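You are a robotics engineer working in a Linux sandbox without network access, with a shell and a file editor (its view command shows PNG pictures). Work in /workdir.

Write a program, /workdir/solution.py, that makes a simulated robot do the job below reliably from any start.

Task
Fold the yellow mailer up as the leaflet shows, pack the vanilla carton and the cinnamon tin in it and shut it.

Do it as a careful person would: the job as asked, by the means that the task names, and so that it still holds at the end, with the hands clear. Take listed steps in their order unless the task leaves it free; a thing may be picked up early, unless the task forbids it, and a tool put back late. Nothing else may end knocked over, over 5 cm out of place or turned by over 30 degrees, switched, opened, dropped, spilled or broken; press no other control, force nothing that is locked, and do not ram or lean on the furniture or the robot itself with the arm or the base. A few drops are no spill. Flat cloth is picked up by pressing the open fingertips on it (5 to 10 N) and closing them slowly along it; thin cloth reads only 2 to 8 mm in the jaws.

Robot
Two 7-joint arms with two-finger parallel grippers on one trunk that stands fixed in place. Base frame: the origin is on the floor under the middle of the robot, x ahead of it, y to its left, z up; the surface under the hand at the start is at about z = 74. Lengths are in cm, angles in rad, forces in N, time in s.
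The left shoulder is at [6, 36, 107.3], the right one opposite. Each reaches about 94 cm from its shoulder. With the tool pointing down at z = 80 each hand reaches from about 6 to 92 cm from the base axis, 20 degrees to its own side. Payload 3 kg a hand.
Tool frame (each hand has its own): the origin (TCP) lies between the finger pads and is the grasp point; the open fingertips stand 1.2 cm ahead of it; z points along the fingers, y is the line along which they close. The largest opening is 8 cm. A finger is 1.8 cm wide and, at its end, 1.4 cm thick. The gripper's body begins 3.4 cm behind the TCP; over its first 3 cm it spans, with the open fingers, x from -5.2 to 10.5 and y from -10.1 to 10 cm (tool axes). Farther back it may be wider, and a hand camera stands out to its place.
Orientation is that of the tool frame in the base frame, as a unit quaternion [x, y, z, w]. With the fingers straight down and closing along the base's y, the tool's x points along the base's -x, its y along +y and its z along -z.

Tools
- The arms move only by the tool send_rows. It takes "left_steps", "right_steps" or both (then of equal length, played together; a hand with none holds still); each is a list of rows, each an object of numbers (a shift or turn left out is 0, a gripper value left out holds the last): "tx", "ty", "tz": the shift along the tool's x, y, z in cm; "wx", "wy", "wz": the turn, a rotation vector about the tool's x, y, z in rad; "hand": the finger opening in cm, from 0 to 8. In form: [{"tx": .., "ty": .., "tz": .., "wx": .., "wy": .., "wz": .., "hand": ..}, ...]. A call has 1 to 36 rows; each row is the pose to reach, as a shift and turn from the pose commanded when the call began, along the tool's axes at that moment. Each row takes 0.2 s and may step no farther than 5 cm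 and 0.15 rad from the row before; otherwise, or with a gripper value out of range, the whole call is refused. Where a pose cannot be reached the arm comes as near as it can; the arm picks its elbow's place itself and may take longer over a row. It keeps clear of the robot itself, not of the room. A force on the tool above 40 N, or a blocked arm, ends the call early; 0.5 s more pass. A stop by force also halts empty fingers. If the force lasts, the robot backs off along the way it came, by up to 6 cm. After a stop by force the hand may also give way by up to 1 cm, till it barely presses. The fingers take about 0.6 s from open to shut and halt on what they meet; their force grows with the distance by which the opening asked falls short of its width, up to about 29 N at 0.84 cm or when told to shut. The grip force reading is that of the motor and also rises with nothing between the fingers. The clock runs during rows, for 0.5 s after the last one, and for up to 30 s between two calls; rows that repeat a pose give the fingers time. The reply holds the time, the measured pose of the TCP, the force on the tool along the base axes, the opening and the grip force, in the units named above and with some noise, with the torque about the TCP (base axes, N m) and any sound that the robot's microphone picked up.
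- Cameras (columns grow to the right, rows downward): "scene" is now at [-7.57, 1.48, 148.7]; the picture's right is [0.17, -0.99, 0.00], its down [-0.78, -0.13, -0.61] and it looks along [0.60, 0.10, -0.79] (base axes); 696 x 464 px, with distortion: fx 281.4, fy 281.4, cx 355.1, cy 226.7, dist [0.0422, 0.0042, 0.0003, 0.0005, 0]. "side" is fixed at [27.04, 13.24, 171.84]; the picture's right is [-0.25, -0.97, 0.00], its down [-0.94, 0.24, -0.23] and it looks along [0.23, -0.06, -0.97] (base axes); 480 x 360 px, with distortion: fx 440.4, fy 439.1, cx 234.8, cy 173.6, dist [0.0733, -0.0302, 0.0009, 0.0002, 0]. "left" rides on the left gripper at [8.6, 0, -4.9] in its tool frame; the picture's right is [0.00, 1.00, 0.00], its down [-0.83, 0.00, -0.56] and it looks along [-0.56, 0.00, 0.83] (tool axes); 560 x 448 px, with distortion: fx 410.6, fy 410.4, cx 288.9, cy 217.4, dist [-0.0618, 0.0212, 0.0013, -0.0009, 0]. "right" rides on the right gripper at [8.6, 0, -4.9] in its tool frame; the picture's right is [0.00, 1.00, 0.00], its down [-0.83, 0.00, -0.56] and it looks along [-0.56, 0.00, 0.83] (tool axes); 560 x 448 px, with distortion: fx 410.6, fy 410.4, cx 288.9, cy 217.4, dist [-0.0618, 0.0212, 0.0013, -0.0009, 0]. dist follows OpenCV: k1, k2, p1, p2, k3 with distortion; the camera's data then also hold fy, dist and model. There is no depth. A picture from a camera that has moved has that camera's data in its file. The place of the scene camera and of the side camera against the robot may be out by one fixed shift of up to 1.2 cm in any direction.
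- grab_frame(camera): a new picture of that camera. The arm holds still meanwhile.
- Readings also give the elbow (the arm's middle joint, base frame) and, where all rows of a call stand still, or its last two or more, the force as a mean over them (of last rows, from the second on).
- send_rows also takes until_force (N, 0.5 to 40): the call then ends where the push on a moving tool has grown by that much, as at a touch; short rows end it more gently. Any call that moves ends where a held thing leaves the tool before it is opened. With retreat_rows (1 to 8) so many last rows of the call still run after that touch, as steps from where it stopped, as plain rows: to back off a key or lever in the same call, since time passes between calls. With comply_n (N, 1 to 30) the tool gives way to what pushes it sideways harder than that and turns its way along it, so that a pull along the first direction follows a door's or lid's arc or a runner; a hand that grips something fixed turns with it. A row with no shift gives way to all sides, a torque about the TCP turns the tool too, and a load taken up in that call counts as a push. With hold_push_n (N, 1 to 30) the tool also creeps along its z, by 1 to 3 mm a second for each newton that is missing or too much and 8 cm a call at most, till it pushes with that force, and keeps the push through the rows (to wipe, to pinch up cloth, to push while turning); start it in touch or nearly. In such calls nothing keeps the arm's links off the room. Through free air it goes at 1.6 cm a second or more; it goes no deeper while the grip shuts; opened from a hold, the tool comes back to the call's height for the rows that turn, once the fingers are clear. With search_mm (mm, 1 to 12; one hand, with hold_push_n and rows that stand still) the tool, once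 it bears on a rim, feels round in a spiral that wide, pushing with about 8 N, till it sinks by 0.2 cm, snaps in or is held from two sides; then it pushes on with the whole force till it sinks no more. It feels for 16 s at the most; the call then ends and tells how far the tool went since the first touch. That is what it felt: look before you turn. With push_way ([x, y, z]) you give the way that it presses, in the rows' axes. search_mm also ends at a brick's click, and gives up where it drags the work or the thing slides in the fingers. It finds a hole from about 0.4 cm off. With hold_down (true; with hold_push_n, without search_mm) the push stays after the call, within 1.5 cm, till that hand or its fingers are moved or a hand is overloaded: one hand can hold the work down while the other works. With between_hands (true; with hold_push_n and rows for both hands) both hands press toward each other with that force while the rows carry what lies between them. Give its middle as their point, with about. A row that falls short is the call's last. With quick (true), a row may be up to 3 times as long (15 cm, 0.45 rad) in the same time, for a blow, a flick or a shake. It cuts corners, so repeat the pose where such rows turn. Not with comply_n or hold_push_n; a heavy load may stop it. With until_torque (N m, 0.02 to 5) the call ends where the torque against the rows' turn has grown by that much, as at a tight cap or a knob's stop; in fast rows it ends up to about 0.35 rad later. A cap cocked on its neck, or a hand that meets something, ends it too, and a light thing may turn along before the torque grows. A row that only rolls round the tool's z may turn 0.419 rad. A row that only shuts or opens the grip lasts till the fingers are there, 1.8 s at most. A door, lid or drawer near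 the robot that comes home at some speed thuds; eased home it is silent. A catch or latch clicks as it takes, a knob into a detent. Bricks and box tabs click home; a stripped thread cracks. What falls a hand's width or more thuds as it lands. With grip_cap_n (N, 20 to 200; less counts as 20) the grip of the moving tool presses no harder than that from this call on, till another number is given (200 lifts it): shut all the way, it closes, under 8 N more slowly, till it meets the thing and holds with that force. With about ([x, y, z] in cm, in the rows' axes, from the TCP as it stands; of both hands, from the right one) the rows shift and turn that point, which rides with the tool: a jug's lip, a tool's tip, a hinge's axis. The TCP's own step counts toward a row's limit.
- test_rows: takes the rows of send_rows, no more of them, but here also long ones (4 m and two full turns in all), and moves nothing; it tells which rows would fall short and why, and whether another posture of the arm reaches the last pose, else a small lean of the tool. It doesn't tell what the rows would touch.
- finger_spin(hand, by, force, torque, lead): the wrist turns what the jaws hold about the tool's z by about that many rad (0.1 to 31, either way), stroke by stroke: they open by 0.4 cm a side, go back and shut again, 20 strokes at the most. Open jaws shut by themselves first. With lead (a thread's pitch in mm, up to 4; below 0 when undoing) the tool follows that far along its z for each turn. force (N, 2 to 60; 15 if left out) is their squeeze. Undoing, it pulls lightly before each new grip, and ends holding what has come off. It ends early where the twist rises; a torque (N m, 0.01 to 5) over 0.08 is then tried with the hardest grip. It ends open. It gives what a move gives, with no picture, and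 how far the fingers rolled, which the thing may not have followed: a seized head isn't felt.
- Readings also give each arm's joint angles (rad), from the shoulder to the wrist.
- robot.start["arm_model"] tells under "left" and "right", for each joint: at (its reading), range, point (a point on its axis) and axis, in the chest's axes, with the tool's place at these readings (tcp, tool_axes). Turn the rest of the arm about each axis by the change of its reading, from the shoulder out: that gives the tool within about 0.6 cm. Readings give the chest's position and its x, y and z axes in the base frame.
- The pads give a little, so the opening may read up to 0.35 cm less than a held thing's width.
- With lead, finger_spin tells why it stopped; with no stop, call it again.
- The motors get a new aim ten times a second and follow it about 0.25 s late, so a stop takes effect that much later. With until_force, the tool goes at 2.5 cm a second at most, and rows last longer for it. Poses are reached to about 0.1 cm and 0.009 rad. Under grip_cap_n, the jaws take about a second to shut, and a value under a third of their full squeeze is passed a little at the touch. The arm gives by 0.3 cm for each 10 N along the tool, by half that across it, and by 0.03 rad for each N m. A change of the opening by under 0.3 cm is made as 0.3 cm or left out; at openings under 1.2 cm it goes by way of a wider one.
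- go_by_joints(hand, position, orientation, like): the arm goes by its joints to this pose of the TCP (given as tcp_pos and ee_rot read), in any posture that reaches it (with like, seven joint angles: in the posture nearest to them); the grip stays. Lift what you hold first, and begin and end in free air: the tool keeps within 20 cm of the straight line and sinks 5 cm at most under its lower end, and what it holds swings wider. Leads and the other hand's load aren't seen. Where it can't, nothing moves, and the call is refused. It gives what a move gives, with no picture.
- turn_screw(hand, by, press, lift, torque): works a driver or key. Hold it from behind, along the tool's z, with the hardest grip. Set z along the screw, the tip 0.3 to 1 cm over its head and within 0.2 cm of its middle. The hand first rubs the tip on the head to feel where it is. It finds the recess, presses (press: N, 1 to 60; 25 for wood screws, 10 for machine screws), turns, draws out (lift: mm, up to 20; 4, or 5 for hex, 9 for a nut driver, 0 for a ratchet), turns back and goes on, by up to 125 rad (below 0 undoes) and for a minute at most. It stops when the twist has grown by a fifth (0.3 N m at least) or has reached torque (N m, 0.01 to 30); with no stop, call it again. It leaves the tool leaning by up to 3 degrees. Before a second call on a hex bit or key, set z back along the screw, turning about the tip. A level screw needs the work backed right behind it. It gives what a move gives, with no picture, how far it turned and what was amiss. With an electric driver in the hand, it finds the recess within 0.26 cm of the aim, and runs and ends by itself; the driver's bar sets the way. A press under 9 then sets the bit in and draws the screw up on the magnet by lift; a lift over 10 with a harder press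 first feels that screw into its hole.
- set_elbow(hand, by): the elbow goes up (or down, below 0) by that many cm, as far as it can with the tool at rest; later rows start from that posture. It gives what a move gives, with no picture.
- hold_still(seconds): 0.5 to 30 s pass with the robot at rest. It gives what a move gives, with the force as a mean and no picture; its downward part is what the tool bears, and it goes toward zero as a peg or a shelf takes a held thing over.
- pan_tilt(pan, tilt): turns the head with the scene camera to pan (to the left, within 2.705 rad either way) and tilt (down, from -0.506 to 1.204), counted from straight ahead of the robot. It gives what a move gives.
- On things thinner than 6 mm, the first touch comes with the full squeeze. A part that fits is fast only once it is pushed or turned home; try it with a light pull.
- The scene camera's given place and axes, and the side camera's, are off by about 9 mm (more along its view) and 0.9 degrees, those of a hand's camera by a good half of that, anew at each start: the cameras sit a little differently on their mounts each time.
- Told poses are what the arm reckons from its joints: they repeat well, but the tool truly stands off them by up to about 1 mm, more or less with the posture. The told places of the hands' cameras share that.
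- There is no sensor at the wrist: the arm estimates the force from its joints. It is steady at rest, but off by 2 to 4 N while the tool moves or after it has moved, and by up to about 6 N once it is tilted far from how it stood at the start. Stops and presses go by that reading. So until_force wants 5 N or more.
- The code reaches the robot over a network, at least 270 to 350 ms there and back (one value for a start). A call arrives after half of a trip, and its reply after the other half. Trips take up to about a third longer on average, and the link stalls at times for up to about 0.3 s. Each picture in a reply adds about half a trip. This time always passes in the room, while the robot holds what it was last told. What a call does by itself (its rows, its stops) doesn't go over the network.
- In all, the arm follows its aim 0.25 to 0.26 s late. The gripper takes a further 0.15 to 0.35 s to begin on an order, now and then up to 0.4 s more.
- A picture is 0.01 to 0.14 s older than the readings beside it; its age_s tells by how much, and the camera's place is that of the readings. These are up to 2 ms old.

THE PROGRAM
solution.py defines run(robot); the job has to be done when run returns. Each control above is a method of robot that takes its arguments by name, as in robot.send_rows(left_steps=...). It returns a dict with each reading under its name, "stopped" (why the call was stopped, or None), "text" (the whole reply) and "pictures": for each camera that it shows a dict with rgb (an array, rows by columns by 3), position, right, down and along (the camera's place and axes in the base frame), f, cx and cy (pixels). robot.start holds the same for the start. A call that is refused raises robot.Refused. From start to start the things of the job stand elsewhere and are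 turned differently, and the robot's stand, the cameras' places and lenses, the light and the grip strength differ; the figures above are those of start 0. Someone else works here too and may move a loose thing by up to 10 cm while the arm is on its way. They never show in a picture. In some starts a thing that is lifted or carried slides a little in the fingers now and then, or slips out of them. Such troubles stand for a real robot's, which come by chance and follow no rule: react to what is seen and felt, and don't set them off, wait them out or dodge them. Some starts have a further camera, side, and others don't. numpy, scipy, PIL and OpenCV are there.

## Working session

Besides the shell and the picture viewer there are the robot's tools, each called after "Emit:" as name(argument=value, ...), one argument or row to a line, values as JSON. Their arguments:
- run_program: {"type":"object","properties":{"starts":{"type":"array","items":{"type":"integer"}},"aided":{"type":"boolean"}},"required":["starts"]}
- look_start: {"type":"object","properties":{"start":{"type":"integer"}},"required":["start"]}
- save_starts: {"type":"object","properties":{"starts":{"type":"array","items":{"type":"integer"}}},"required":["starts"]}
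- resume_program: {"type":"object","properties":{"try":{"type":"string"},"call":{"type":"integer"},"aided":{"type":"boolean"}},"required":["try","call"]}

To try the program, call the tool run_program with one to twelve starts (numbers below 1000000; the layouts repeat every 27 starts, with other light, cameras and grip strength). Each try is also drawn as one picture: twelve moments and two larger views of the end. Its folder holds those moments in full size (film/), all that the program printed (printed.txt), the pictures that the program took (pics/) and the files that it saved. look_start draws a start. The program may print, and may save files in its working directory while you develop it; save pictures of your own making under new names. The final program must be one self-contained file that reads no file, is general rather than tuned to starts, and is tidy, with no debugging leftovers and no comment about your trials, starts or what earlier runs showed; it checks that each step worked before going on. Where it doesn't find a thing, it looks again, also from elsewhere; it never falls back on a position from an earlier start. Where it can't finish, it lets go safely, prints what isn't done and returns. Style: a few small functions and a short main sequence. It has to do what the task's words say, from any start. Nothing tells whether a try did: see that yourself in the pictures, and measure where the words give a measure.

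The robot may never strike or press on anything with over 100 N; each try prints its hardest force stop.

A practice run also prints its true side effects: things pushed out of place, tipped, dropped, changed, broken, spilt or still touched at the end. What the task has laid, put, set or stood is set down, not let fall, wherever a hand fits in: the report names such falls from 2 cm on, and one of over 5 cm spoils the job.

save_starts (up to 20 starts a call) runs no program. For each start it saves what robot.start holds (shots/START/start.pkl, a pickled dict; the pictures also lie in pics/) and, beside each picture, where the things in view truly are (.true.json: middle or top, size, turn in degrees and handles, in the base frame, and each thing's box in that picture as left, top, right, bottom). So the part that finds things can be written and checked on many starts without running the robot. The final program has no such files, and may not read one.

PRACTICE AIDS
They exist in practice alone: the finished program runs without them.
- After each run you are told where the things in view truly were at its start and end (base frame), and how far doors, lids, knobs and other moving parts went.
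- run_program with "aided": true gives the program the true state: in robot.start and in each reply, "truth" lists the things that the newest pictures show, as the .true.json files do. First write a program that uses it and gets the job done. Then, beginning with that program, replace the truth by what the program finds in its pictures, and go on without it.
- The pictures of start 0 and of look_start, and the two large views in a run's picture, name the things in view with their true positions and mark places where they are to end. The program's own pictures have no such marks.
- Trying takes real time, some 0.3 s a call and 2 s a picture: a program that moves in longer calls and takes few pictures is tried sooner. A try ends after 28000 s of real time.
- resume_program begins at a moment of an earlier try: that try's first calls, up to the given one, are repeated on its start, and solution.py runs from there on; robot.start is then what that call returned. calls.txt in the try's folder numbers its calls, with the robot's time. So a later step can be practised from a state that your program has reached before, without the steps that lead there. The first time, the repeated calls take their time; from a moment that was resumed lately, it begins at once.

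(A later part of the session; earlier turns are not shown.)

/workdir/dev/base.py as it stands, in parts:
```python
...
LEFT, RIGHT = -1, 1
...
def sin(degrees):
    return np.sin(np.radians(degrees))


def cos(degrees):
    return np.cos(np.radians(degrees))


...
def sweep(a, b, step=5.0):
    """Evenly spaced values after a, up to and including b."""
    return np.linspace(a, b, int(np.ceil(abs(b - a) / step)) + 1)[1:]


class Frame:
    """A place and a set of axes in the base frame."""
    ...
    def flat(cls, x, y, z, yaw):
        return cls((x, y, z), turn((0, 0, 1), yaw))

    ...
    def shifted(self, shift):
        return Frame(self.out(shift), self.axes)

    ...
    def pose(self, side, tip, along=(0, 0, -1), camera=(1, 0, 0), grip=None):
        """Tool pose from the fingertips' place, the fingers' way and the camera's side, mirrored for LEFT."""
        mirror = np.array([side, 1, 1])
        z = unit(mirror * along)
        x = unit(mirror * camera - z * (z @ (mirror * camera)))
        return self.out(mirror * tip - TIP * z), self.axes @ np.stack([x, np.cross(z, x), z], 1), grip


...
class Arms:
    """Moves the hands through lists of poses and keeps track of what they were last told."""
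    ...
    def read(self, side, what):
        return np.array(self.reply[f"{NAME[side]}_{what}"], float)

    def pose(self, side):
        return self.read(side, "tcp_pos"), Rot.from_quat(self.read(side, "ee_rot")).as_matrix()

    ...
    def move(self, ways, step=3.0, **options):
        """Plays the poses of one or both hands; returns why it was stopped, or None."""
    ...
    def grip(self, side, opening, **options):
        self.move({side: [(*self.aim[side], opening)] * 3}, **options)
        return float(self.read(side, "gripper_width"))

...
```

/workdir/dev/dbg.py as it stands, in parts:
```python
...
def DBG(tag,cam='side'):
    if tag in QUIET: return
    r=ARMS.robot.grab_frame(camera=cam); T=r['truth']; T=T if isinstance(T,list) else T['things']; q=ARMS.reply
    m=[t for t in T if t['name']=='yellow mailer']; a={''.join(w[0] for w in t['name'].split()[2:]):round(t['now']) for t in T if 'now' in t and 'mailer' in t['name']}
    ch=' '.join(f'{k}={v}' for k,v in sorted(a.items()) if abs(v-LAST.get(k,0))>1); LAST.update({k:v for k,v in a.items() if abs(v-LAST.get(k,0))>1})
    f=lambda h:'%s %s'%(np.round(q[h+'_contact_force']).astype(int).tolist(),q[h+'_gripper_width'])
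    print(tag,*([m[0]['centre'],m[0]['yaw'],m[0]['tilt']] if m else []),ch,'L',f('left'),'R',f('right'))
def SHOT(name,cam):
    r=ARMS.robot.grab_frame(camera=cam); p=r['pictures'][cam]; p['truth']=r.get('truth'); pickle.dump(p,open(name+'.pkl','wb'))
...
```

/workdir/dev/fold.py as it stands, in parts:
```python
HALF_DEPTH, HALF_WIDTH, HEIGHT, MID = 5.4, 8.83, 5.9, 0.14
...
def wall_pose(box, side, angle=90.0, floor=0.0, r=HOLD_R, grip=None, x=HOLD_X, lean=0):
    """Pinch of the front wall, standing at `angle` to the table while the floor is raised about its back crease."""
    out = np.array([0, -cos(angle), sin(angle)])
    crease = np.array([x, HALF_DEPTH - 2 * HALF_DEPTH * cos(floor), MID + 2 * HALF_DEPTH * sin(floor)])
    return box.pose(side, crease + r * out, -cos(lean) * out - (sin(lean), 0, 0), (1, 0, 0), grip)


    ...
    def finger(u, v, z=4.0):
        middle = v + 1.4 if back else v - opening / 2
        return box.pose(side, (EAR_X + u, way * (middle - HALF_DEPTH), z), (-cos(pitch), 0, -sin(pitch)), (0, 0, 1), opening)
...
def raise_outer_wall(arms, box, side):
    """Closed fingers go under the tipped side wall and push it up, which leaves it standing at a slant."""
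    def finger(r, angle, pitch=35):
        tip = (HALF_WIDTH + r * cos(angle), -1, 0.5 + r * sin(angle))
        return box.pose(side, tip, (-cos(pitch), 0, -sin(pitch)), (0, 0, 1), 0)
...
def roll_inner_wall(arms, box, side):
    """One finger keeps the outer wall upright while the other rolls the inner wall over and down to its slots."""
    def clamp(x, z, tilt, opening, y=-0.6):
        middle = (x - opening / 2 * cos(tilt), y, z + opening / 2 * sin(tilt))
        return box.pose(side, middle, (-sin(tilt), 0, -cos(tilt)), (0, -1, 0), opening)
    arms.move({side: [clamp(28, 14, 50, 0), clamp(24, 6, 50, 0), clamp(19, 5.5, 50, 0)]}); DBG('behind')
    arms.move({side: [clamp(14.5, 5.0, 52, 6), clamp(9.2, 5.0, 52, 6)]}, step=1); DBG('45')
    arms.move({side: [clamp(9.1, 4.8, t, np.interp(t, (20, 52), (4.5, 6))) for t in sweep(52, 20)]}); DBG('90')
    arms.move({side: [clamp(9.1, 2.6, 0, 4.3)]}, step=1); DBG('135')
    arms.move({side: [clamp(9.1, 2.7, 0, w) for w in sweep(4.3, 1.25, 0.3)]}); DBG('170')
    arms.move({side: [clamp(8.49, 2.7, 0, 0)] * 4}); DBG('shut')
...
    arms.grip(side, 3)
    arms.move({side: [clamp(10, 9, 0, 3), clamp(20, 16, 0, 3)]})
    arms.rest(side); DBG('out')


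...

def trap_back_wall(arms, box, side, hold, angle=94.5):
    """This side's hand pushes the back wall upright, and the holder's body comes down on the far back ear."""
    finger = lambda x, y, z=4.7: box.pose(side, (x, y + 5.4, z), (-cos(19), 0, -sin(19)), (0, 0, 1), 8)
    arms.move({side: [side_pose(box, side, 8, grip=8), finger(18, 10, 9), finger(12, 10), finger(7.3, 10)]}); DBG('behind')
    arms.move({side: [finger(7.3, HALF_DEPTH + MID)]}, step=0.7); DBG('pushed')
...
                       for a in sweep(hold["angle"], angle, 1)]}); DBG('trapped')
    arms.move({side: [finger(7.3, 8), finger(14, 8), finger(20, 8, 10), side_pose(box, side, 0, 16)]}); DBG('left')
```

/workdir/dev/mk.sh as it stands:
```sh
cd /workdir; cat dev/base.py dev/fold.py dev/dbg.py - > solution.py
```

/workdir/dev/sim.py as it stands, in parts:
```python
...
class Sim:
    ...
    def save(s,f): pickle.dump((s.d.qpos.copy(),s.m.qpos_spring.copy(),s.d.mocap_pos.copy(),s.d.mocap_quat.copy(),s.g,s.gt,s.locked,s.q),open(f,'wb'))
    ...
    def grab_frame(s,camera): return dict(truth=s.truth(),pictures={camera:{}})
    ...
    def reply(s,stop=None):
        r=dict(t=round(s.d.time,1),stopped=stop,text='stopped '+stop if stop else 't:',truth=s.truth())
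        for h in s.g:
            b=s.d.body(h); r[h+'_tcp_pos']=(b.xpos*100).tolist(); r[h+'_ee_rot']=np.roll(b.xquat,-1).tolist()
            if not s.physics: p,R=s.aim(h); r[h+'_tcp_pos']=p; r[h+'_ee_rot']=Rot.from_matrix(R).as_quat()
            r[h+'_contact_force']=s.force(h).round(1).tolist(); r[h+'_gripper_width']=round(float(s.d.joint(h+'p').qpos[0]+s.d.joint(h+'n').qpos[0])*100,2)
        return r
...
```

Emit:
resume_program(
  try="027_start22",
  call=88,
  aided=true,
)

```text
start 22: the program ran to its end; ended at 364 s after 78 calls; force stops 0; side effects: gift mailer front is still touched; gift mailer right inner is still touched; picture: runs/030_start22/film.png
truly, at the start (base frame, cm): yellow mailer middle [51.7, -6.1, 74.1], turned -86.0 degrees; vanilla carton middle [58.1, 21.1, 74.8], turned 19.0 degrees; yellow mailer inside top [52.1, -6.1, 74.3], turned -86.0 degrees; cinnamon tin middle [72.9, -24.5, 74.8], turned -99.0 degrees; yellow mailer left inner wall middle [50.4, 12.2, 74.1], turned to 0.0 degrees (shut 90.0, open 0.0); yellow mailer left wall top middle [50.7, 9.0, 74.1], turned to 0.0 degrees (shut 90.0, open 0.0); yellow mailer right inner wall middle [52.9, -24.4, 74.1], turned to 0.0 degrees (shut 90.0, open 0.0); yellow mailer left back ear middle [59.1, 5.3, 74.1], turned to 0.0 degrees (shut 90.0, open 0.0); yellow mailer right wall top middle [52.7, -21.1, 74.1], turned to 0.0 degrees (shut 90.0, open 0.0); yellow mailer left outer wall middle [50.9, 5.7, 74.1], turned to -0.0 degrees (shut 90.0, open 0.0); yellow mailer right back ear middle [60.6, -16.4, 74.1], turned to 0.0 degrees (shut 90.0, open 0.0); yellow mailer right outer wall middle [52.4, -17.9, 74.1], turned to -0.0 degrees (shut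 90.0, open 0.0); yellow mailer left lid wing middle [67.6, 4.9, 74.1], turned to 0.0 degrees (shut 90.0, open 0.0); yellow mailer right lid wing middle [68.9, -14.8, 74.1], turned to 0.0 degrees (shut 90.0, open 0.0); yellow mailer left front ear middle [42.7, 4.2, 74.1], turned to -0.0 degrees (shut 90.0, open 0.0); yellow mailer right front ear middle [44.2, -17.5, 74.1], turned to -0.0 degrees (shut 90.0, open 0.0)
truly, at the end (base frame, cm): yellow mailer middle [52.0, -1.5, 75.2], turned -90.0 degrees; vanilla carton middle [74.0, 24.0, 74.8], turned 0.0 degrees; yellow mailer inside top [52.4, -1.5, 75.3], turned -90.0 degrees; cinnamon tin middle [72.9, -24.5, 74.8], turned -99.0 degrees; yellow mailer right front ear middle [49.0, -10.4, 77.1], turned to 87.1 degrees (shut 90.0, open 0.0); yellow mailer front wall middle [46.6, -1.9, 78.1], turned to 88.8 degrees (shut 90.0, open 0.0); yellow mailer right inner wall middle [52.1, -12.4, 79.9], turned to 70.3 degrees (shut 90.0, open 0.0); yellow mailer right outer wall middle [52.1, -12.6, 76.1], turned to 45.3 degrees (shut 90.0, open 0.0); yellow mailer right wall top middle [52.1, -14.9, 78.3], turned to 43.8 degrees (shut 90.0, open 0.0); yellow mailer back wall middle [58.6, -1.8, 77.8], turned to 67.6 degrees (shut 90.0, open 0.0); yellow mailer left front ear middle [49.0, 6.7, 79.0], turned to 87.3 degrees (shut 90.0, open 0.0); yellow mailer left inner wall middle [52.1, 7.7, 82.9], turned to 67.0 degrees (shut 90.0, open 0.0); yellow mailer right lid wing middle [61.8, -12.4, 84.3], turned to 0.1 degrees (shut 90.0, open 0.0); yellow mailer left outer wall middle [52.0, 8.8, 78.6], turned to 51.2 degrees (shut 90.0, open 0.0); yellow mailer left back ear middle [56.3, 6.8, 79.6], turned to 84.5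 degrees (shut 90.0, open 0.0); yellow mailer lid middle [61.8, -2.6, 85.3], turned to -0.3 degrees (shut 90.0, open 0.0)
truly, parts that move: yellow mailer left inner wall turns from 90 (shut) to 0 (open) degrees: 0 at the start, 0 to 114.6 on the way, 67 at the end; yellow mailer left wall top turns from 90 (shut) to 0 (open) degrees: 0 at the start, 0 to 65.9 on the way, 33.5 at the end; yellow mailer right inner wall turns from 90 (shut) to 0 (open) degrees: 0 at the start, 0 to 111 on the way, 70.3 at the end; yellow mailer left back ear turns from 90 (shut) to 0 (open) degrees: 0 at the start, 0 to 97.8 on the way, 84.5 at the end; yellow mailer right wall top turns from 90 (shut) to 0 (open) degrees: 0 at the start, 0 to 74.7 on the way, 43.8 at the end; yellow mailer left outer wall turns from 90 (shut) to 0 (open) degrees: -0 at the start, -0 to 90.5 on the way, 51.2 at the end; yellow mailer right back ear turns from 90 (shut) to 0 (open) degrees: 0 at the start, 0 to 90 on the way, 85.2 at the end; yellow mailer right outer wall turns from 90 (shut) to 0 (open) degrees: -0 at the start, -0 to 90.4 on the way, 45.3 at the end
, 74.4] -90.0 2 bw=91 fw=92 rfe=86 L [0, 1, 6] 0.28 R [0, 3, 0] 5.99
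raised [52.1, -2.1, 74.3] -90.0 2 rbe=90 rfe=90 row=90 rwt=2 L [0, 0, 6] 0.28 R [-2, 0, 2] 0.0
slant [52.2, -2.1, 74.3] -90.0 2 rfe=88 L [0, 0, 5] 0.28 R [-1, 4, 0] 0.0
45 [52.2, -2.1, 74.4] -90.0 2 rfe=90 riw=12 rwt=34 L [0, 1, 6] 0.28 R [-1, 0, 0] 5.99
90 [52.2, -2.1, 74.3] -90.0 2 riw=22 rwt=72 L [1, -1, 4] 0.28 R [0, 0, 4] 4.51
135 [52.2, -2.1, 74.3] -90.0 2 riw=66 rwt=75 L [1, 0, 5] 0.28 R [1, -2, 2] 4.2
  ! 241.7 'stopped in row 11 (right hand): the held thing left the too ['stopped in row 11 (right hand): the held thing left the tool; the commanded pose is now the measured one']
170 [52.3, -2.0, 74.3] -90.0 2 bw=86 riw=108 rwt=68 L [1, -1, 2] 0.28 R [-1, 2, 0] 1.29
shut [52.3, -2.0, 74.3] -90.0 2 riw=111 L [1, 0, 2] 0.28 R [-1, -1, 0] 0.92
pressed [52.3, -2.0, 74.3] -90.0 1 riw=106 rwt=70 L [1, 1, -3] 0.28 R [-6, -4, 24] 1.43
out [52.2, -2.0, 74.4] -90.0 2 bw=84 fw=90 rbe=85 rfe=87 riw=64 row=51 L [1, 0, 4] 0.28 R [0, 0, -1] 3.02
eased [52.2, -2.0, 74.4] -90.0 2 bw=72 fw=86 lbe=85 L [0, 1, 3] 0.28 R [0, 0, -1] 3.02
handed [52.0, -2.0, 74.4] -90.0 2 bw=69 riw=72 row=44 rwt=45 L [0, 2, 1] 2.97 R [-1, 0, 1] 0.28
ear2 [52.0, -2.0, 74.4] -90.0 2 lfe=164 L [-2, -4, 0] 5.99 R [-1, 0, 1] 0.28
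ear3 [52.0, -2.0, 74.4] -90.0 2 lfe=87 L [-2, -2, -2] 5.99 R [0, -1, 0] 0.28
tipped [52.1, 1.9, 81.5] -91.0 55 bw=67 low=54 L [0, 1, 0] 5.99 R [1, -2, 2] 0.28
back [52.0, -2.0, 74.4] -90.0 2 low=24 L [1, 2, 0] 5.99 R [-1, 0, 1] 0.28
raised [52.0, -2.0, 74.4] -90.0 2 lbe=90 lfe=90 low=90 lwt=2 L [-4, 1, 0] 0.0 R [0, -2, 1] 0.28
slant [52.0, -2.0, 74.4] -90.0 2 lbe=85 lfe=87 L [-3, -2, -1] 0.0 R [0, 0, 1] 0.28
45 [52.1, -2.1, 74.4] -90.0 2 lbe=93 lfe=90 liw=12 lwt=33 L [-3, 2, 0] 5.99 R [0, -2, 1] 0.28
90 [52.0, -2.0, 74.3] -90.0 2 lbe=98 liw=29 lwt=66 L [-1, 0, 3] 4.51 R [0, 1, 0] 0.28
135 [52.1, -2.0, 74.3] -90.0 2 fw=88 lbe=91 liw=96 lwt=43 L [-1, 0, 6] 4.23 R [0, 0, -3] 0.28
170 [51.9, -1.4, 74.4] -90.0 2 lbe=89 liw=111 lwt=35 L [-2, -14, 3] 3.33 R [0, 12, -1] 0.28
shut [51.9, -1.4, 74.4] -90.0 2  L [-2, -14, 4] 3.33 R [1, 13, -1] 0.28
pressed [52.1, -1.6, 74.2] -89.0 0 liw=114 lwt=38 L [-10, -5, 33] 2.91 R [4, 13, -10] 0.28
  ! 355.9 'stopped in row 4 (left hand): the held thing left the tool; ['stopped in row 4 (left hand): the held thing left the tool; the commanded pose is now the measured one']
out [52.0, -1.5, 75.2] -90.0 6 lbe=84 lfe=87 liw=67 low=51 riw=70 L [1, -2, 0] 3.11 R [0, 0, 1] 0.28
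```

```bash
cd /workdir; python - <<'E'
s=open('dev/fold.py').read()
s=s.replace("""    arms.move({-side: [wall_pose(box, -side, **dict(hold, angle=a)) for a in sweep(hold["angle"], angle, 1)]}); DBG('trapped')""",
"""    arms.move({-side: [wall_pose(box.shifted((0, 0, np.interp(a, (90, angle), (0, -0.4)))), -side, **dict(hold, angle=a))
                       for a in sweep(hold["angle"], angle, 1)]}); DBG('trapped')""")
a=s.index("    arms.move({side: [clamp(9.2, 2.7, 0, 1.4)] * 3})"); b=s.index("    arms.grip(side, 3)\n    arms.move({side: [clamp(10, 9")
s=s[:a]+'''    arms.move({side: [clamp(8.49, 2.2, 0, 0)] * 2}, step=0.1); DBG('dragged'); print(arms.reply['text'][-500:])
    arms.move({side: [clamp(9.2, 2.2, 0, 1.4)] * 3}); DBG('eased')
    arms.move({side: [clamp(9.2, 1.1, 0, 1.4)] * 2}, step=0.2); DBG('pressed')
'''+s[b:]
open('dev/fold.py','w').write(s)
E
sh dev/mk.sh <<'E'
def run(robot):
    global ARMS,QUIET
    ARMS=arms=Arms(robot); pl=Frame.flat(52,-2,74,-90); QUIET=('pushed','behind','ear0','ear1','both','slant','left')
    hold=dict(angle=85,x=7.4,r=1.4,lean=8)
    trap_back_wall(arms,pl,RIGHT,hold)
    raise_outer_wall(arms,pl,RIGHT)
    roll_inner_wall(arms,pl,RIGHT)
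E
```

```text
(no output)
```

Emit:
resume_program(
  try="027_start22",
  call=88,
  aided=true,
)

```text
start 22: the program ran to its end; ended at 262 s after 31 calls; force stops 0; side effects: gift mailer front is still touched; gift mailer left back ear is still touched; picture: runs/031_start22/film.png
truly, at the start (base frame, cm): yellow mailer middle [51.7, -6.1, 74.1], turned -86.0 degrees; vanilla carton middle [58.1, 21.1, 74.8], turned 19.0 degrees; yellow mailer inside top [52.1, -6.1, 74.3], turned -86.0 degrees; cinnamon tin middle [72.9, -24.5, 74.8], turned -99.0 degrees; yellow mailer left inner wall middle [50.4, 12.2, 74.1], turned to 0.0 degrees (shut 90.0, open 0.0); yellow mailer left wall top middle [50.7, 9.0, 74.1], turned to 0.0 degrees (shut 90.0, open 0.0); yellow mailer right inner wall middle [52.9, -24.4, 74.1], turned to 0.0 degrees (shut 90.0, open 0.0); yellow mailer left back ear middle [59.1, 5.3, 74.1], turned to 0.0 degrees (shut 90.0, open 0.0); yellow mailer right wall top middle [52.7, -21.1, 74.1], turned to 0.0 degrees (shut 90.0, open 0.0); yellow mailer left outer wall middle [50.9, 5.7, 74.1], turned to -0.0 degrees (shut 90.0, open 0.0); yellow mailer right back ear middle [60.6, -16.4, 74.1], turned to 0.0 degrees (shut 90.0, open 0.0); yellow mailer right outer wall middle [52.4, -17.9, 74.1], turned to -0.0 degrees (shut 90.0, open 0.0); yellow mailer left lid wing middle [67.6, 4.9, 74.1], turned to 0.0 degrees (shut 90.0, open 0.0); yellow mailer right lid wing middle [68.9, -14.8, 74.1], turned to 0.0 degrees (shut 90.0, open 0.0); yellow mailer left front ear middle [42.7, 4.2, 74.1], turned to -0.0 degrees (shut 90.0, open 0.0); yellow mailer right front ear middle [44.2, -17.5, 74.1], turned to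 -0.0 degrees (shut 90.0, open 0.0)
truly, at the end (base frame, cm): yellow mailer middle [52.4, -2.1, 74.2], turned -90.0 degrees; vanilla carton middle [74.0, 24.0, 74.8], turned 0.0 degrees; yellow mailer inside top [52.8, -2.1, 74.3], turned -90.0 degrees; cinnamon tin middle [72.9, -24.5, 74.8], turned -99.0 degrees; yellow mailer left front ear middle [47.0, 8.8, 77.1], turned to 0.0 degrees (shut 90.0, open 0.0); yellow mailer left outer wall middle [52.3, 9.7, 74.2], turned to 0.8 degrees (shut 90.0, open 0.0); yellow mailer front wall middle [47.1, -2.1, 77.2], turned to 91.3 degrees (shut 90.0, open 0.0); yellow mailer left wall top middle [52.3, 13.0, 74.3], turned to -0.0 degrees (shut 90.0, open 0.0); yellow mailer left inner wall middle [52.3, 16.2, 74.3], turned to -0.0 degrees (shut 90.0, open 0.0); yellow mailer back wall middle [57.7, -2.1, 77.1], turned to 91.4 degrees (shut 90.0, open 0.0); yellow mailer left lid wing middle [57.6, 7.8, 85.3], turned to 0.8 degrees (shut 90.0, open 0.0); yellow mailer lid middle [57.6, -2.1, 85.3], turned to -0.3 degrees (shut 90.0, open 0.0); yellow mailer right inner wall middle [52.5, -11.9, 80.6], turned to 66.0 degrees (shut 90.0, open 0.0); yellow mailer right outer wall middle [52.4, -12.8, 76.5], turned to 51.3 degrees (shut 90.0, open 0.0); yellow mailer tuck flap middle [57.6, -2.1, 93.1], turned to 0.2 degrees (shut 90.0, open 0.0); yellow mailer right lid wing middle [57.7, -11.9, 85.3], turned to -1.2 degrees (shut 90.0, open 0.0)
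truly, parts that move: yellow mailer left inner wall turns from 90 (shut) to 0 (open) degrees: 0 at the start, 0 to 0 on the way, -0 at the end; yellow mailer left wall top turns from 90 (shut) to 0 (open) degrees: 0 at the start, 0 to 0 on the way, -0 at the end; yellow mailer right inner wall turns from 90 (shut) to 0 (open) degrees: 0 at the start, 0 to 112.7 on the way, 66 at the end; yellow mailer left back ear turns from 90 (shut) to 0 (open) degrees: 0 at the start, 0 to 85.1 on the way, 85.1 at the end; yellow mailer right wall top turns from 90 (shut) to 0 (open) degrees: 0 at the start, 0 to 71.1 on the way, 39.3 at the end; yellow mailer left outer wall turns from 90 (shut) to 0 (open) degrees: -0 at the start, -0 to 0.9 on the way, 0.8 at the end; yellow mailer right back ear turns from 90 (shut) to 0 (open) degrees: 0 at the start, 0 to 90 on the way, 87.6 at the end; yellow mailer right outer wall turns from 90 (shut) to 0 (open) degrees: -0 at the start, -0 to 90.4 on the way, 51.3 at the end
trapped [52.0, -2.1, 74.2] -90.0 1 bw=91 fw=92 rbe=85 row=23 L [-6, 4, 13] 0.28 R [4, 4, 0] 7.95
raised [52.3, -2.1, 74.3] -90.0 1 rbe=90 rfe=90 row=90 rwt=2 L [-2, 1, 12] 0.28 R [-2, 0, 2] 0.0
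45 [52.3, -2.1, 74.3] -90.0 1 riw=13 rwt=33 L [-1, 2, 11] 0.28 R [-2, -1, 0] 5.99
90 [52.3, -2.1, 74.2] -90.0 0 riw=24 rwt=68 L [0, 0, 12] 0.28 R [0, -2, 3] 4.48
135 [52.3, -2.1, 74.2] -90.0 0 riw=68 rwt=71 L [-2, 2, 11] 0.28 R [0, -2, 4] 4.23
170 [52.4, -2.0, 74.2] -90.0 1 riw=108 rwt=68 L [-1, 3, 12] 0.28 R [1, 3, 0] 1.18
shut [52.4, -2.1, 74.2] -90.0 1 riw=113 L [0, 1, 11] 0.28 R [1, 0, 0] 0.9
dragged [52.4, -2.1, 74.2] -90.0 0  L [0, 1, 9] 0.28 R [-2, -5, 10] 0.9
.0, 0.001, 0.003]
right_contact_force: [-2.4, -4.8, 9.5]
right_ft_torque: [-0.06, 0.07, 0.03]
right_gripper_width: 0.9
right_gripper_force: 29.8
right_joint angles: [-0.225, 0.623, 0.653, 2.251, -0.817, 0.508, 1.075]
right_elbow: [30.31, -36.39, 129.1]
right joints allow a turn about the tool's z of: [2.269, -4.887]
chest position: [-0.04, 0.0, 107.3]
chest axes: [[1.0, 0.0, 0.0004], [0.0, 1.0, 0.0001], [-0.0004, -0.0001, 1.0]]
head pan, tilt: [-0.105, 0.841]
stops so far: 1, the hardest at 40 N
eased [52.4, -2.1, 74.2] -90.0 1 riw=110 rwt=65 L [2, -1, 11] 0.28 R [-1, 1, 1] 1.43
pressed [52.4, -2.1, 74.2] -90.0 0 riw=106 rwt=70 L [2, -1, 7] 0.28 R [-6, -3, 18] 1.4
out [52.4, -2.1, 74.2] -90.0 1 rbe=88 rfe=88 riw=66 row=51 L [1, 0, 11] 0.28 R [1, -2, -1] 3.02
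```

```bash
cd /workdir; tail -14 runs/031_start22/calls.txt | tr '\n' ';'
sh dev/mk.sh <<'E'
def run(robot):
    global ARMS,QUIET
    ARMS=arms=Arms(robot); box=Frame.flat(52.3,-2,74,-90); side=RIGHT
    def clamp(x, z, tilt, opening, y=-0.6):
        middle = (x - opening / 2 * cos(tilt), y, z + opening / 2 * sin(tilt))
        return box.pose(side, middle, (-sin(tilt), 0, -cos(tilt)), (0, -1, 0), opening)
    arms.move({side: [clamp(9.2, 2.2, 0, 1.4)] * 3}); arms.move({side: [clamp(9.2, 1.9, 0, 1.4)] * 1}); DBG('eased')
    arms.move({side: [clamp(8.97, 1.9, 0, 0.95)] * 6}); DBG('guide'); SHOT('a','right')
    arms.move({side: [clamp(8.97, 1.5, 0, 0.95)] * 3}, step=0.1); DBG('p1')
    arms.move({side: [clamp(8.97, 1.0, 0, 0.95)] * 3}, step=0.1); DBG('p2')
    arms.grip(side, 3); DBG('open');  SHOT('b','right')
    arms.move({side: [clamp(10, 9, 0, 3)]}); DBG('out'); SHOT('c','right')
E
```

```text
106 240.9 s grab_frame;107 243.2 s send_rows;108 243.6 s grab_frame;109 245.8 s send_rows;110 246.2 s grab_frame;111 248.7 s send_rows;112 249.1 s grab_frame;113 251.5 s send_rows;114 251.9 s grab_frame;115 254.8 s send_rows;116 257.3 s send_rows;117 259.2 s send_rows;118 261.1 s go_by_joints;119 261.4 s grab_frame;
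```

Emit:
resume_program(
  try="031_start22",
  call=110,
  aided=true,
)

```text
start 22: the program ran to its end; ended at 265 s after 16 calls; force stops 0; side effects: gift mailer front is still touched; gift mailer left back ear is still touched; picture: runs/032_start22/film.png
truly, at the start (base frame, cm): yellow mailer middle [51.7, -6.1, 74.1], turned -86.0 degrees; vanilla carton middle [58.1, 21.1, 74.8], turned 19.0 degrees; yellow mailer inside top [52.1, -6.1, 74.3], turned -86.0 degrees; cinnamon tin middle [72.9, -24.5, 74.8], turned -99.0 degrees; yellow mailer left inner wall middle [50.4, 12.2, 74.1], turned to 0.0 degrees (shut 90.0, open 0.0); yellow mailer left wall top middle [50.7, 9.0, 74.1], turned to 0.0 degrees (shut 90.0, open 0.0); yellow mailer right inner wall middle [52.9, -24.4, 74.1], turned to 0.0 degrees (shut 90.0, open 0.0); yellow mailer left back ear middle [59.1, 5.3, 74.1], turned to 0.0 degrees (shut 90.0, open 0.0); yellow mailer right wall top middle [52.7, -21.1, 74.1], turned to 0.0 degrees (shut 90.0, open 0.0); yellow mailer left outer wall middle [50.9, 5.7, 74.1], turned to -0.0 degrees (shut 90.0, open 0.0); yellow mailer right back ear middle [60.6, -16.4, 74.1], turned to 0.0 degrees (shut 90.0, open 0.0); yellow mailer right outer wall middle [52.4, -17.9, 74.1], turned to -0.0 degrees (shut 90.0, open 0.0); yellow mailer left lid wing middle [67.6, 4.9, 74.1], turned to 0.0 degrees (shut 90.0, open 0.0); yellow mailer right lid wing middle [68.9, -14.8, 74.1], turned to 0.0 degrees (shut 90.0, open 0.0); yellow mailer left front ear middle [42.7, 4.2, 74.1], turned to -0.0 degrees (shut 90.0, open 0.0); yellow mailer right front ear middle [44.2, -17.5, 74.1], turned to -0.0 degrees (shut 90.0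, open 0.0)
truly, at the end (base frame, cm): yellow mailer middle [52.5, -2.0, 74.2], turned -90.0 degrees; vanilla carton middle [74.0, 24.0, 74.8], turned 0.0 degrees; yellow mailer inside top [52.9, -2.0, 74.3], turned -90.0 degrees; cinnamon tin middle [72.9, -24.5, 74.8], turned -99.0 degrees; yellow mailer left front ear middle [47.1, 8.8, 77.1], turned to 0.0 degrees (shut 90.0, open 0.0); yellow mailer right inner wall middle [52.6, -11.8, 80.7], turned to 65.7 degrees (shut 90.0, open 0.0); yellow mailer right wall top middle [52.6, -14.5, 79.2], turned to 39.3 degrees (shut 90.0, open 0.0); yellow mailer right lid wing middle [57.9, -11.8, 85.3], turned to -1.5 degrees (shut 90.0, open 0.0); yellow mailer right front ear middle [49.6, -10.6, 77.0], turned to 87.3 degrees (shut 90.0, open 0.0); yellow mailer left outer wall middle [52.4, 9.8, 74.2], turned to 0.8 degrees (shut 90.0, open 0.0); yellow mailer front wall middle [47.2, -2.0, 77.2], turned to 90.9 degrees (shut 90.0, open 0.0); yellow mailer right outer wall middle [52.6, -12.7, 76.5], turned to 51.5 degrees (shut 90.0, open 0.0); yellow mailer left wall top middle [52.4, 13.1, 74.3], turned to -0.0 degrees (shut 90.0, open 0.0); yellow mailer lid middle [57.7, -2.0, 85.3], turned to -0.3 degrees (shut 90.0, open 0.0); yellow mailer left inner wall middle [52.4, 16.3, 74.3], turned to -0.0 degrees (shut 90.0, open 0.0); yellow mailer back wall middle [57.8, -2.0, 77.1], turned to 91.4 degrees (shut 90.0, open 0.0)
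truly, parts that move: yellow mailer left inner wall turns from 90 (shut) to 0 (open) degrees: 0 at the start, 0 to 0 on the way, -0 at the end; yellow mailer left wall top turns from 90 (shut) to 0 (open) degrees: 0 at the start, 0 to 0 on the way, -0 at the end; yellow mailer right inner wall turns from 90 (shut) to 0 (open) degrees: 0 at the start, 0 to 112.7 on the way, 65.7 at the end; yellow mailer left back ear turns from 90 (shut) to 0 (open) degrees: 0 at the start, 0 to 85.3 on the way, 85.3 at the end; yellow mailer right wall top turns from 90 (shut) to 0 (open) degrees: 0 at the start, 0 to 71.1 on the way, 39.3 at the end; yellow mailer left outer wall turns from 90 (shut) to 0 (open) degrees: -0 at the start, -0 to 0.9 on the way, 0.8 at the end; yellow mailer right back ear turns from 90 (shut) to 0 (open) degrees: 0 at the start, 0 to 90 on the way, 87.6 at the end; yellow mailer right outer wall turns from 90 (shut) to 0 (open) degrees: -0 at the start, -0 to 90.4 on the way, 51.5 at the end
eased [52.6, -2.0, 74.2] -89.0 0 bw=91 fw=91 rbe=90 rfe=90 riw=106 row=90 rwt=70 L [3, 1, 9] 0.28 R [-4, -2, 12] 1.43
guide [52.6, -2.0, 74.2] -89.0 0 riw=109 L [3, 1, 9] 0.28 R [-5, -3, 12] 1.04
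p1 [52.6, -2.0, 74.2] -89.0 0  L [3, 1, 7] 0.28 R [-7, -4, 19] 1.04
p2 [52.6, -2.0, 74.1] -89.0 0  L [4, 0, 6] 0.28 R [-10, -7, 32] 1.04
open [52.6, -2.0, 74.2] -89.0 0 riw=100 rwt=67 L [3, 2, 11] 0.28 R [0, 0, 1] 3.05
out [52.5, -2.0, 74.2] -90.0 1 rbe=88 rfe=87 riw=66 rlw=-2 row=52 rwt=39 L [3, 1, 10] 0.28 R [1, -1, 0] 3.02
```

```bash
cd /workdir; ls runs/032_start22/pics/*right.png; python -c "
from PIL import Image; import glob
f=sorted(glob.glob('runs/032_start22/pics/*right.png')); ims=[Image.open(x).rotate(180) for x in f]
W=Image.new('RGB',(560*len(ims),448)); [W.paste(i,(560*k,0)) for k,i in enumerate(ims)]; W.save('v/a.png')"; grep -n "def " dev/viz.py
```

```text
runs/032_start22/pics/156_right.png
runs/032_start22/pics/164_right.png
runs/032_start22/pics/167_right.png
2:def project(pic,P):
8:def rect(pic,c,yaw,z,ext,res):
13:def grid(im,ext,res):
22:def load(d,n): return pickle.load(open(f'{d}/{n}.pkl','rb'))
23:def rect3(pic,o,eu,ev,ext,res):
28:def gam(im,g=0.6): return (255*(im/255.)**g).astype(np.uint8)
```

View /workdir/v/a.png

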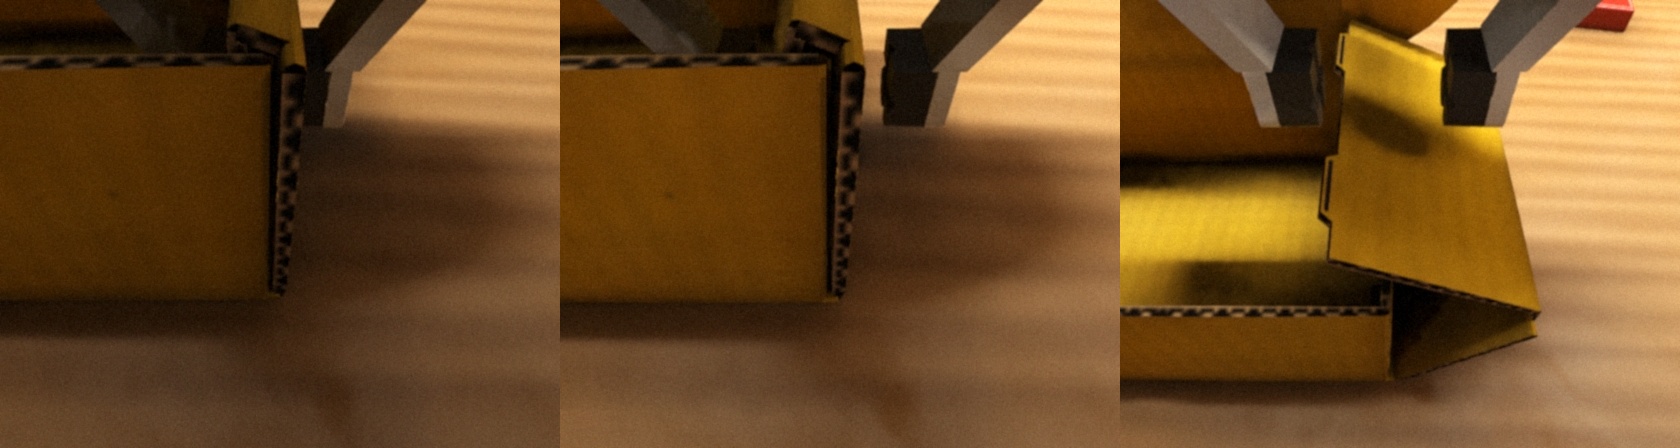

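```bash
cd /workdir
sh dev/mk.sh <<'E'
def run(robot):
    global ARMS,QUIET
    ARMS=arms=Arms(robot); box=Frame.flat(52,-2,74,-90); side=RIGHT
    def clamp(x, z, tilt, opening, y=-0.6):
        middle = (x - opening / 2 * cos(tilt), y, z + opening / 2 * sin(tilt))
        return box.pose(side, middle, (-sin(tilt), 0, -cos(tilt)), (0, -1, 0), opening)
    hold=dict(x=7.4,r=1.4,lean=8)
    arms.aim={RIGHT:clamp(8.49,2.2,0,0)[:2],LEFT:wall_pose(box.shifted((0,0,-0.4)),LEFT,94.5,**hold)[:2]}
    arms.move({side: [clamp(8.49, 2.6, 0, 0)] * 1}); DBG('clamped')
    arms.move({side: [clamp(9.2, 2.6, 0, 1.4)] * 3}); arms.move({side: [clamp(8.97, 2.0, 0, 0.95)] * 6}); DBG('guide')
    arms.move({LEFT:[wall_pose(box.shifted((0,0,-0.1)),LEFT,89.5,**hold)]*2},step=0.1); DBG('eased'); SHOT('a','right')
    arms.move({side: [clamp(8.97, 1.4, 0, 0.95)] * 3}, step=0.1); DBG('p1')
    arms.move({side: [clamp(8.97, 0.9, 0, 0.95)] * 3}, step=0.1); DBG('p2')
    arms.grip(side, 3); DBG('open');  SHOT('b','right')
    arms.move({side: [clamp(10, 9, 0, 3)]}); DBG('out'); SHOT('c','right')
E
```

```text
(no output)
```

Emit:
resume_program(
  try="031_start22",
  call=110,
  aided=true,
)

```text
start 22: the program ran to its end; ended at 267 s after 18 calls; force stops 0; side effects: gift mailer front is still touched; picture: runs/033_start22/film.png
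truly, at the start (base frame, cm): yellow mailer middle [51.7, -6.1, 74.1], turned -86.0 degrees; vanilla carton middle [58.1, 21.1, 74.8], turned 19.0 degrees; yellow mailer inside top [52.1, -6.1, 74.3], turned -86.0 degrees; cinnamon tin middle [72.9, -24.5, 74.8], turned -99.0 degrees; yellow mailer left inner wall middle [50.4, 12.2, 74.1], turned to 0.0 degrees (shut 90.0, open 0.0); yellow mailer left wall top middle [50.7, 9.0, 74.1], turned to 0.0 degrees (shut 90.0, open 0.0); yellow mailer right inner wall middle [52.9, -24.4, 74.1], turned to 0.0 degrees (shut 90.0, open 0.0); yellow mailer left back ear middle [59.1, 5.3, 74.1], turned to 0.0 degrees (shut 90.0, open 0.0); yellow mailer right wall top middle [52.7, -21.1, 74.1], turned to 0.0 degrees (shut 90.0, open 0.0); yellow mailer left outer wall middle [50.9, 5.7, 74.1], turned to -0.0 degrees (shut 90.0, open 0.0); yellow mailer right back ear middle [60.6, -16.4, 74.1], turned to 0.0 degrees (shut 90.0, open 0.0); yellow mailer right outer wall middle [52.4, -17.9, 74.1], turned to -0.0 degrees (shut 90.0, open 0.0); yellow mailer left lid wing middle [67.6, 4.9, 74.1], turned to 0.0 degrees (shut 90.0, open 0.0); yellow mailer right lid wing middle [68.9, -14.8, 74.1], turned to 0.0 degrees (shut 90.0, open 0.0); yellow mailer left front ear middle [42.7, 4.2, 74.1], turned to -0.0 degrees (shut 90.0, open 0.0); yellow mailer right front ear middle [44.2, -17.5, 74.1], turned to -0.0 degrees (shut 90.0, open 0.0)
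truly, at the end (base frame, cm): yellow mailer middle [52.0, -2.1, 74.2], turned -90.0 degrees; vanilla carton middle [74.0, 24.0, 74.8], turned 0.0 degrees; yellow mailer inside top [52.4, -2.1, 74.3], turned -90.0 degrees; cinnamon tin middle [72.9, -24.5, 74.8], turned -99.0 degrees; yellow mailer left front ear middle [46.6, 8.8, 77.0], turned to 0.0 degrees (shut 90.0, open 0.0); yellow mailer right inner wall middle [51.9, -11.8, 80.5], turned to 68.6 degrees (shut 90.0, open 0.0); yellow mailer right wall top middle [51.9, -14.5, 79.2], turned to 39.8 degrees (shut 90.0, open 0.0); yellow mailer left outer wall middle [52.0, 9.7, 74.2], turned to 0.7 degrees (shut 90.0, open 0.0); yellow mailer right front ear middle [48.9, -10.7, 77.0], turned to 87.3 degrees (shut 90.0, open 0.0); yellow mailer front wall middle [46.5, -2.1, 77.1], turned to 89.3 degrees (shut 90.0, open 0.0); yellow mailer right outer wall middle [51.9, -12.7, 76.5], turned to 51.8 degrees (shut 90.0, open 0.0); yellow mailer left back ear middle [56.0, 6.6, 77.6], turned to 85.2 degrees (shut 90.0, open 0.0); yellow mailer left wall top middle [52.0, 13.0, 74.2], turned to -0.0 degrees (shut 90.0, open 0.0); yellow mailer right lid wing middle [60.8, -11.9, 84.8], turned to -0.9 degrees (shut 90.0, open 0.0); yellow mailer left inner wall middle [52.0, 16.2, 74.3], turned to -0.0 degrees (shut 90.0, open 0.0); yellow mailer lid middle [60.8, -2.1, 84.8], turned to -0.3 degrees (shut 90.0, open 0.0)
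truly, parts that move: yellow mailer left inner wall turns from 90 (shut) to 0 (open) degrees: 0 at the start, 0 to 0 on the way, -0 at the end; yellow mailer left wall top turns from 90 (shut) to 0 (open) degrees: 0 at the start, 0 to 0 on the way, -0 at the end; yellow mailer right inner wall turns from 90 (shut) to 0 (open) degrees: 0 at the start, 0 to 115 on the way, 68.6 at the end; yellow mailer left back ear turns from 90 (shut) to 0 (open) degrees: 0 at the start, 0 to 85.3 on the way, 85.2 at the end; yellow mailer right wall top turns from 90 (shut) to 0 (open) degrees: 0 at the start, 0 to 71.6 on the way, 39.8 at the end; yellow mailer left outer wall turns from 90 (shut) to 0 (open) degrees: -0 at the start, -0 to 0.8 on the way, 0.7 at the end; yellow mailer right back ear turns from 90 (shut) to 0 (open) degrees: 0 at the start, 0 to 0 on the way, 0 at the end; yellow mailer right outer wall turns from 90 (shut) to 0 (open) degrees: -0 at the start, -0 to 90.3 on the way, 51.8 at the end
clamped [52.4, -2.1, 74.2] -90.0 0 bw=91 fw=91 lbe=85 rfe=90 riw=113 row=90 rwt=67 L [2, 0, 9] 0.28 R [1, 0, 3] 0.9
guide [52.4, -2.1, 74.2] -90.0 0 riw=115 rwt=65 L [1, 0, 10] 0.28 R [0, -1, 3] 0.92
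eased [52.3, -2.0, 74.2] -89.0 0 bw=82 fw=89 L [2, 0, 2] 0.28 R [-3, -1, 1] 0.95
p1 [52.2, -2.0, 74.1] -89.0 0  L [2, 0, 2] 0.28 R [-4, -3, 10] 0.95
p2 [52.3, -2.0, 74.1] -89.0 0 riw=107 rwt=72 L [3, -1, 2] 0.28 R [-6, -5, 22] 1.01
open [52.2, -2.0, 74.1] -89.0 0 riw=99 rwt=67 L [2, 1, 3] 0.28 R [-1, -1, 4] 3.05
out [52.0, -2.1, 74.2] -90.0 0 rfe=87 riw=69 row=52 rwt=40 L [0, 0, 2] 0.28 R [0, -1, -2] 3.05
```

```bash
cd /workdir; python - <<'E'
s=open('dev/fold.py').read()
s=s.replace("finger(7.3, HALF_DEPTH + MID)]}","finger(7.3, HALF_DEPTH + MID + slack)]}").replace("hold, angle=94.5)","hold, angle=94.5, slack=0.2)")
open('dev/fold.py','w').write(s)
s=open('dev/dbg.py').read()
s+='''def ANG(tag,*keys):
    a={}
    for cam in ('side','scene'):
        T=ARMS.robot.grab_frame(camera=cam)['truth']; T=T if isinstance(T,list) else T['things']
        a.update({''.join(w[0] for w in t['name'].split()[2:]):t['now'] for t in T if 'now' in t and 'mailer' in t['name']})
        if all(k in a for k in keys): break
    print(tag,*[f'{k}={a.get(k)}' for k in keys],np.round(ARMS.read(LEFT,'contact_force')),np.round(ARMS.read(RIGHT,'contact_force')))
'''
open('dev/dbg.py','w').write(s)
E
sh dev/mk.sh <<'E'
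def run(robot):
    global ARMS,QUIET
    ARMS=arms=Arms(robot); box=pl=Frame.flat(52,-2,74,-90); side=RIGHT; QUIET=('pushed','behind','trapped','slant','left','raised')
    hold=dict(angle=85,x=7.4,r=1.4,lean=8); K=('fw','bw','row','rwt','riw')
    trap_back_wall(arms,pl,RIGHT,hold); ANG('trap',*K)
    raise_outer_wall(arms,pl,RIGHT)
    def clamp(x, z, tilt, opening, y=-0.6):
        middle = (x - opening / 2 * cos(tilt), y, z + opening / 2 * sin(tilt))
        return box.pose(side, middle, (-sin(tilt), 0, -cos(tilt)), (0, -1, 0), opening)
    arms.move({side: [clamp(28, 14, 50, 0), clamp(24, 6, 50, 0), clamp(19, 5.5, 50, 0)]})
    arms.move({side: [clamp(14.5, 5.0, 52, 6), clamp(9.2, 5.0, 52, 6)]}, step=1)
    for a in (94.5,93.5,92.8,92.2,91.6):
        arms.move({LEFT:[wall_pose(pl.shifted((0,0,-0.4)),LEFT,**dict(hold,angle=a))]*2})
        arms.move({side: [clamp(9.1, 4.8, t, np.interp(t, (20, 52), (4.5, 6))) for t in sweep(52, 20)]+[clamp(9.1,4.6,15,4.5)]}); ANG(a,*K)
        arms.move({side: [clamp(9.2, 5.0, 52, 6)]})
E
```

```text
(no output)
```

Emit:
resume_program(
  try="027_start22",
  call=88,
  aided=true,
)

```text
start 22: the program ran to its end; ended at 264 s after 31 calls; force stops 0; side effects: gift mailer front is still touched; gift mailer right side is still touched; gift mailer left back ear is still touched; picture: runs/034_start22/film.png
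truly, at the start (base frame, cm): yellow mailer middle [51.7, -6.1, 74.1], turned -86.0 degrees; vanilla carton middle [58.1, 21.1, 74.8], turned 19.0 degrees; yellow mailer inside top [52.1, -6.1, 74.3], turned -86.0 degrees; cinnamon tin middle [72.9, -24.5, 74.8], turned -99.0 degrees; yellow mailer left inner wall middle [50.4, 12.2, 74.1], turned to 0.0 degrees (shut 90.0, open 0.0); yellow mailer left wall top middle [50.7, 9.0, 74.1], turned to 0.0 degrees (shut 90.0, open 0.0); yellow mailer right inner wall middle [52.9, -24.4, 74.1], turned to 0.0 degrees (shut 90.0, open 0.0); yellow mailer left back ear middle [59.1, 5.3, 74.1], turned to 0.0 degrees (shut 90.0, open 0.0); yellow mailer right wall top middle [52.7, -21.1, 74.1], turned to 0.0 degrees (shut 90.0, open 0.0); yellow mailer left outer wall middle [50.9, 5.7, 74.1], turned to -0.0 degrees (shut 90.0, open 0.0); yellow mailer right back ear middle [60.6, -16.4, 74.1], turned to 0.0 degrees (shut 90.0, open 0.0); yellow mailer right outer wall middle [52.4, -17.9, 74.1], turned to -0.0 degrees (shut 90.0, open 0.0); yellow mailer left lid wing middle [67.6, 4.9, 74.1], turned to 0.0 degrees (shut 90.0, open 0.0); yellow mailer right lid wing middle [68.9, -14.8, 74.1], turned to 0.0 degrees (shut 90.0, open 0.0); yellow mailer left front ear middle [42.7, 4.2, 74.1], turned to -0.0 degrees (shut 90.0, open 0.0); yellow mailer right front ear middle [44.2, -17.5, 74.1], turned to -0.0 degrees (shut 90.0, open 0.0)
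truly, at the end (base frame, cm): yellow mailer middle [52.2, -2.0, 74.2], turned -90.0 degrees; vanilla carton middle [74.0, 24.0, 74.8], turned 0.0 degrees; yellow mailer inside top [52.6, -2.0, 74.3], turned -90.0 degrees; cinnamon tin middle [72.9, -24.5, 74.8], turned -99.0 degrees; yellow mailer right wall top middle [52.2, -10.9, 80.4], turned to 52.3 degrees (shut 90.0, open 0.0); yellow mailer right inner wall middle [52.2, -8.4, 82.4], turned to 1.5 degrees (shut 90.0, open 0.0); yellow mailer left front ear middle [46.8, 8.9, 77.0], turned to 0.0 degrees (shut 90.0, open 0.0); yellow mailer right outer wall middle [52.2, -11.0, 77.2], turned to 86.8 degrees (shut 90.0, open 0.0); yellow mailer right front ear middle [49.2, -10.5, 77.0], turned to 89.3 degrees (shut 90.0, open 0.0); yellow mailer left outer wall middle [52.2, 9.8, 74.2], turned to 0.8 degrees (shut 90.0, open 0.0); yellow mailer front wall middle [46.8, -2.0, 77.1], turned to 90.9 degrees (shut 90.0, open 0.0); yellow mailer right lid wing middle [58.1, -11.8, 85.4], turned to 1.4 degrees (shut 90.0, open 0.0); yellow mailer left back ear middle [55.4, 6.7, 77.1], turned to 85.1 degrees (shut 90.0, open 0.0); yellow mailer left wall top middle [52.2, 13.1, 74.2], turned to -0.0 degrees (shut 90.0, open 0.0); yellow mailer lid middle [58.1, -1.9, 85.3], turned to -0.3 degrees (shut 90.0, open 0.0); yellow mailer back wall middle [57.7, -2.0, 77.2], turned to 87.3 degrees (shut 90.0, open 0.0)
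truly, parts that move: yellow mailer left inner wall turns from 90 (shut) to 0 (open) degrees: 0 at the start, 0 to 0 on the way, -0 at the end; yellow mailer left wall top turns from 90 (shut) to 0 (open) degrees: 0 at the start, 0 to 0 on the way, -0 at the end; yellow mailer right inner wall turns from 90 (shut) to 0 (open) degrees: 0 at the start, 0 to 12.8 on the way, 1.5 at the end; yellow mailer left back ear turns from 90 (shut) to 0 (open) degrees: 0 at the start, 0 to 85.1 on the way, 85.1 at the end; yellow mailer right wall top turns from 90 (shut) to 0 (open) degrees: 0 at the start, 0 to 90.7 on the way, 52.3 at the end; yellow mailer left outer wall turns from 90 (shut) to 0 (open) degrees: -0 at the start, -0 to 0.9 on the way, 0.8 at the end; yellow mailer right back ear turns from 90 (shut) to 0 (open) degrees: 0 at the start, 0 to 90 on the way, 89.2 at the end; yellow mailer right outer wall turns from 90 (shut) to 0 (open) degrees: -0 at the start, -0 to 90.4 on the way, 86.8 at the end
trap fw=91.6 bw=89.9 row=None rwt=0.5 riw=0.5 [-3.  2. 12.] [ 0.  4. -0.]
94.5 fw=91.3 bw=90.1 row=90.4 rwt=88.2 riw=9.7 [0. 0. 9.] [-0. -1.  3.]
93.5 fw=91.3 bw=90.1 row=89.7 rwt=88.9 riw=7.9 [ 1. -1.  8.] [ 0. -0.  2.]
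92.8 fw=91.2 bw=90.0 row=89.8 rwt=89.4 riw=7.2 [ 1. -0.  8.] [-1. -0.  1.]
92.2 fw=91.2 bw=89.6 row=88.9 rwt=90.3 riw=7.7 [ 2. -0.  9.] [ 0. -1.  2.]
91.6 fw=91.0 bw=87.6 row=88.6 rwt=90.7 riw=7.2 [ 2.  0. 10.] [ 0. -1.  1.]
```

```bash
cd /workdir
python - <<'E'
s=open('dev/fold.py').read()
s=s.replace("hold, angle=94.5, slack=0.2)","hold, angle=93.3, slack=0.3)")
a=s.index("    arms.move({side: [clamp(8.49, 2.2, 0, 0)] * 2}"); b=s.index("    arms.grip(side, 3)\n    arms.move({side: [clamp(10, 9")
s=s[:a]+'''    arms.move({side: [clamp(9.2, 2.6, 0, 1.4)] * 3})
    arms.move({side: [clamp(8.97, 2.0, 0, 0.95)] * 6}); DBG('guide')
    arms.move({side: [clamp(8.97, 0.9, 0, 0.95)] * 2}, step=0.15); DBG('pressed')
'''+s[b:]
open('dev/fold.py','w').write(s)
E
sh dev/mk.sh <<'E'
def run(robot):
    global ARMS,QUIET
    ARMS=arms=Arms(robot); pl=Frame.flat(52,-2,74,-90); QUIET=('pushed','behind','ear0','ear1','both','slant','left','raised','45')
    hold=dict(angle=85,x=7.4,r=1.4,lean=8); K=('fw','bw','row','rwt','riw')
    trap_back_wall(arms,pl,RIGHT,hold); ANG('trap',*K)
    raise_outer_wall(arms,pl,RIGHT)
    roll_inner_wall(arms,pl,RIGHT); ANG('done',*K)
E
```

```text
(no output)
```

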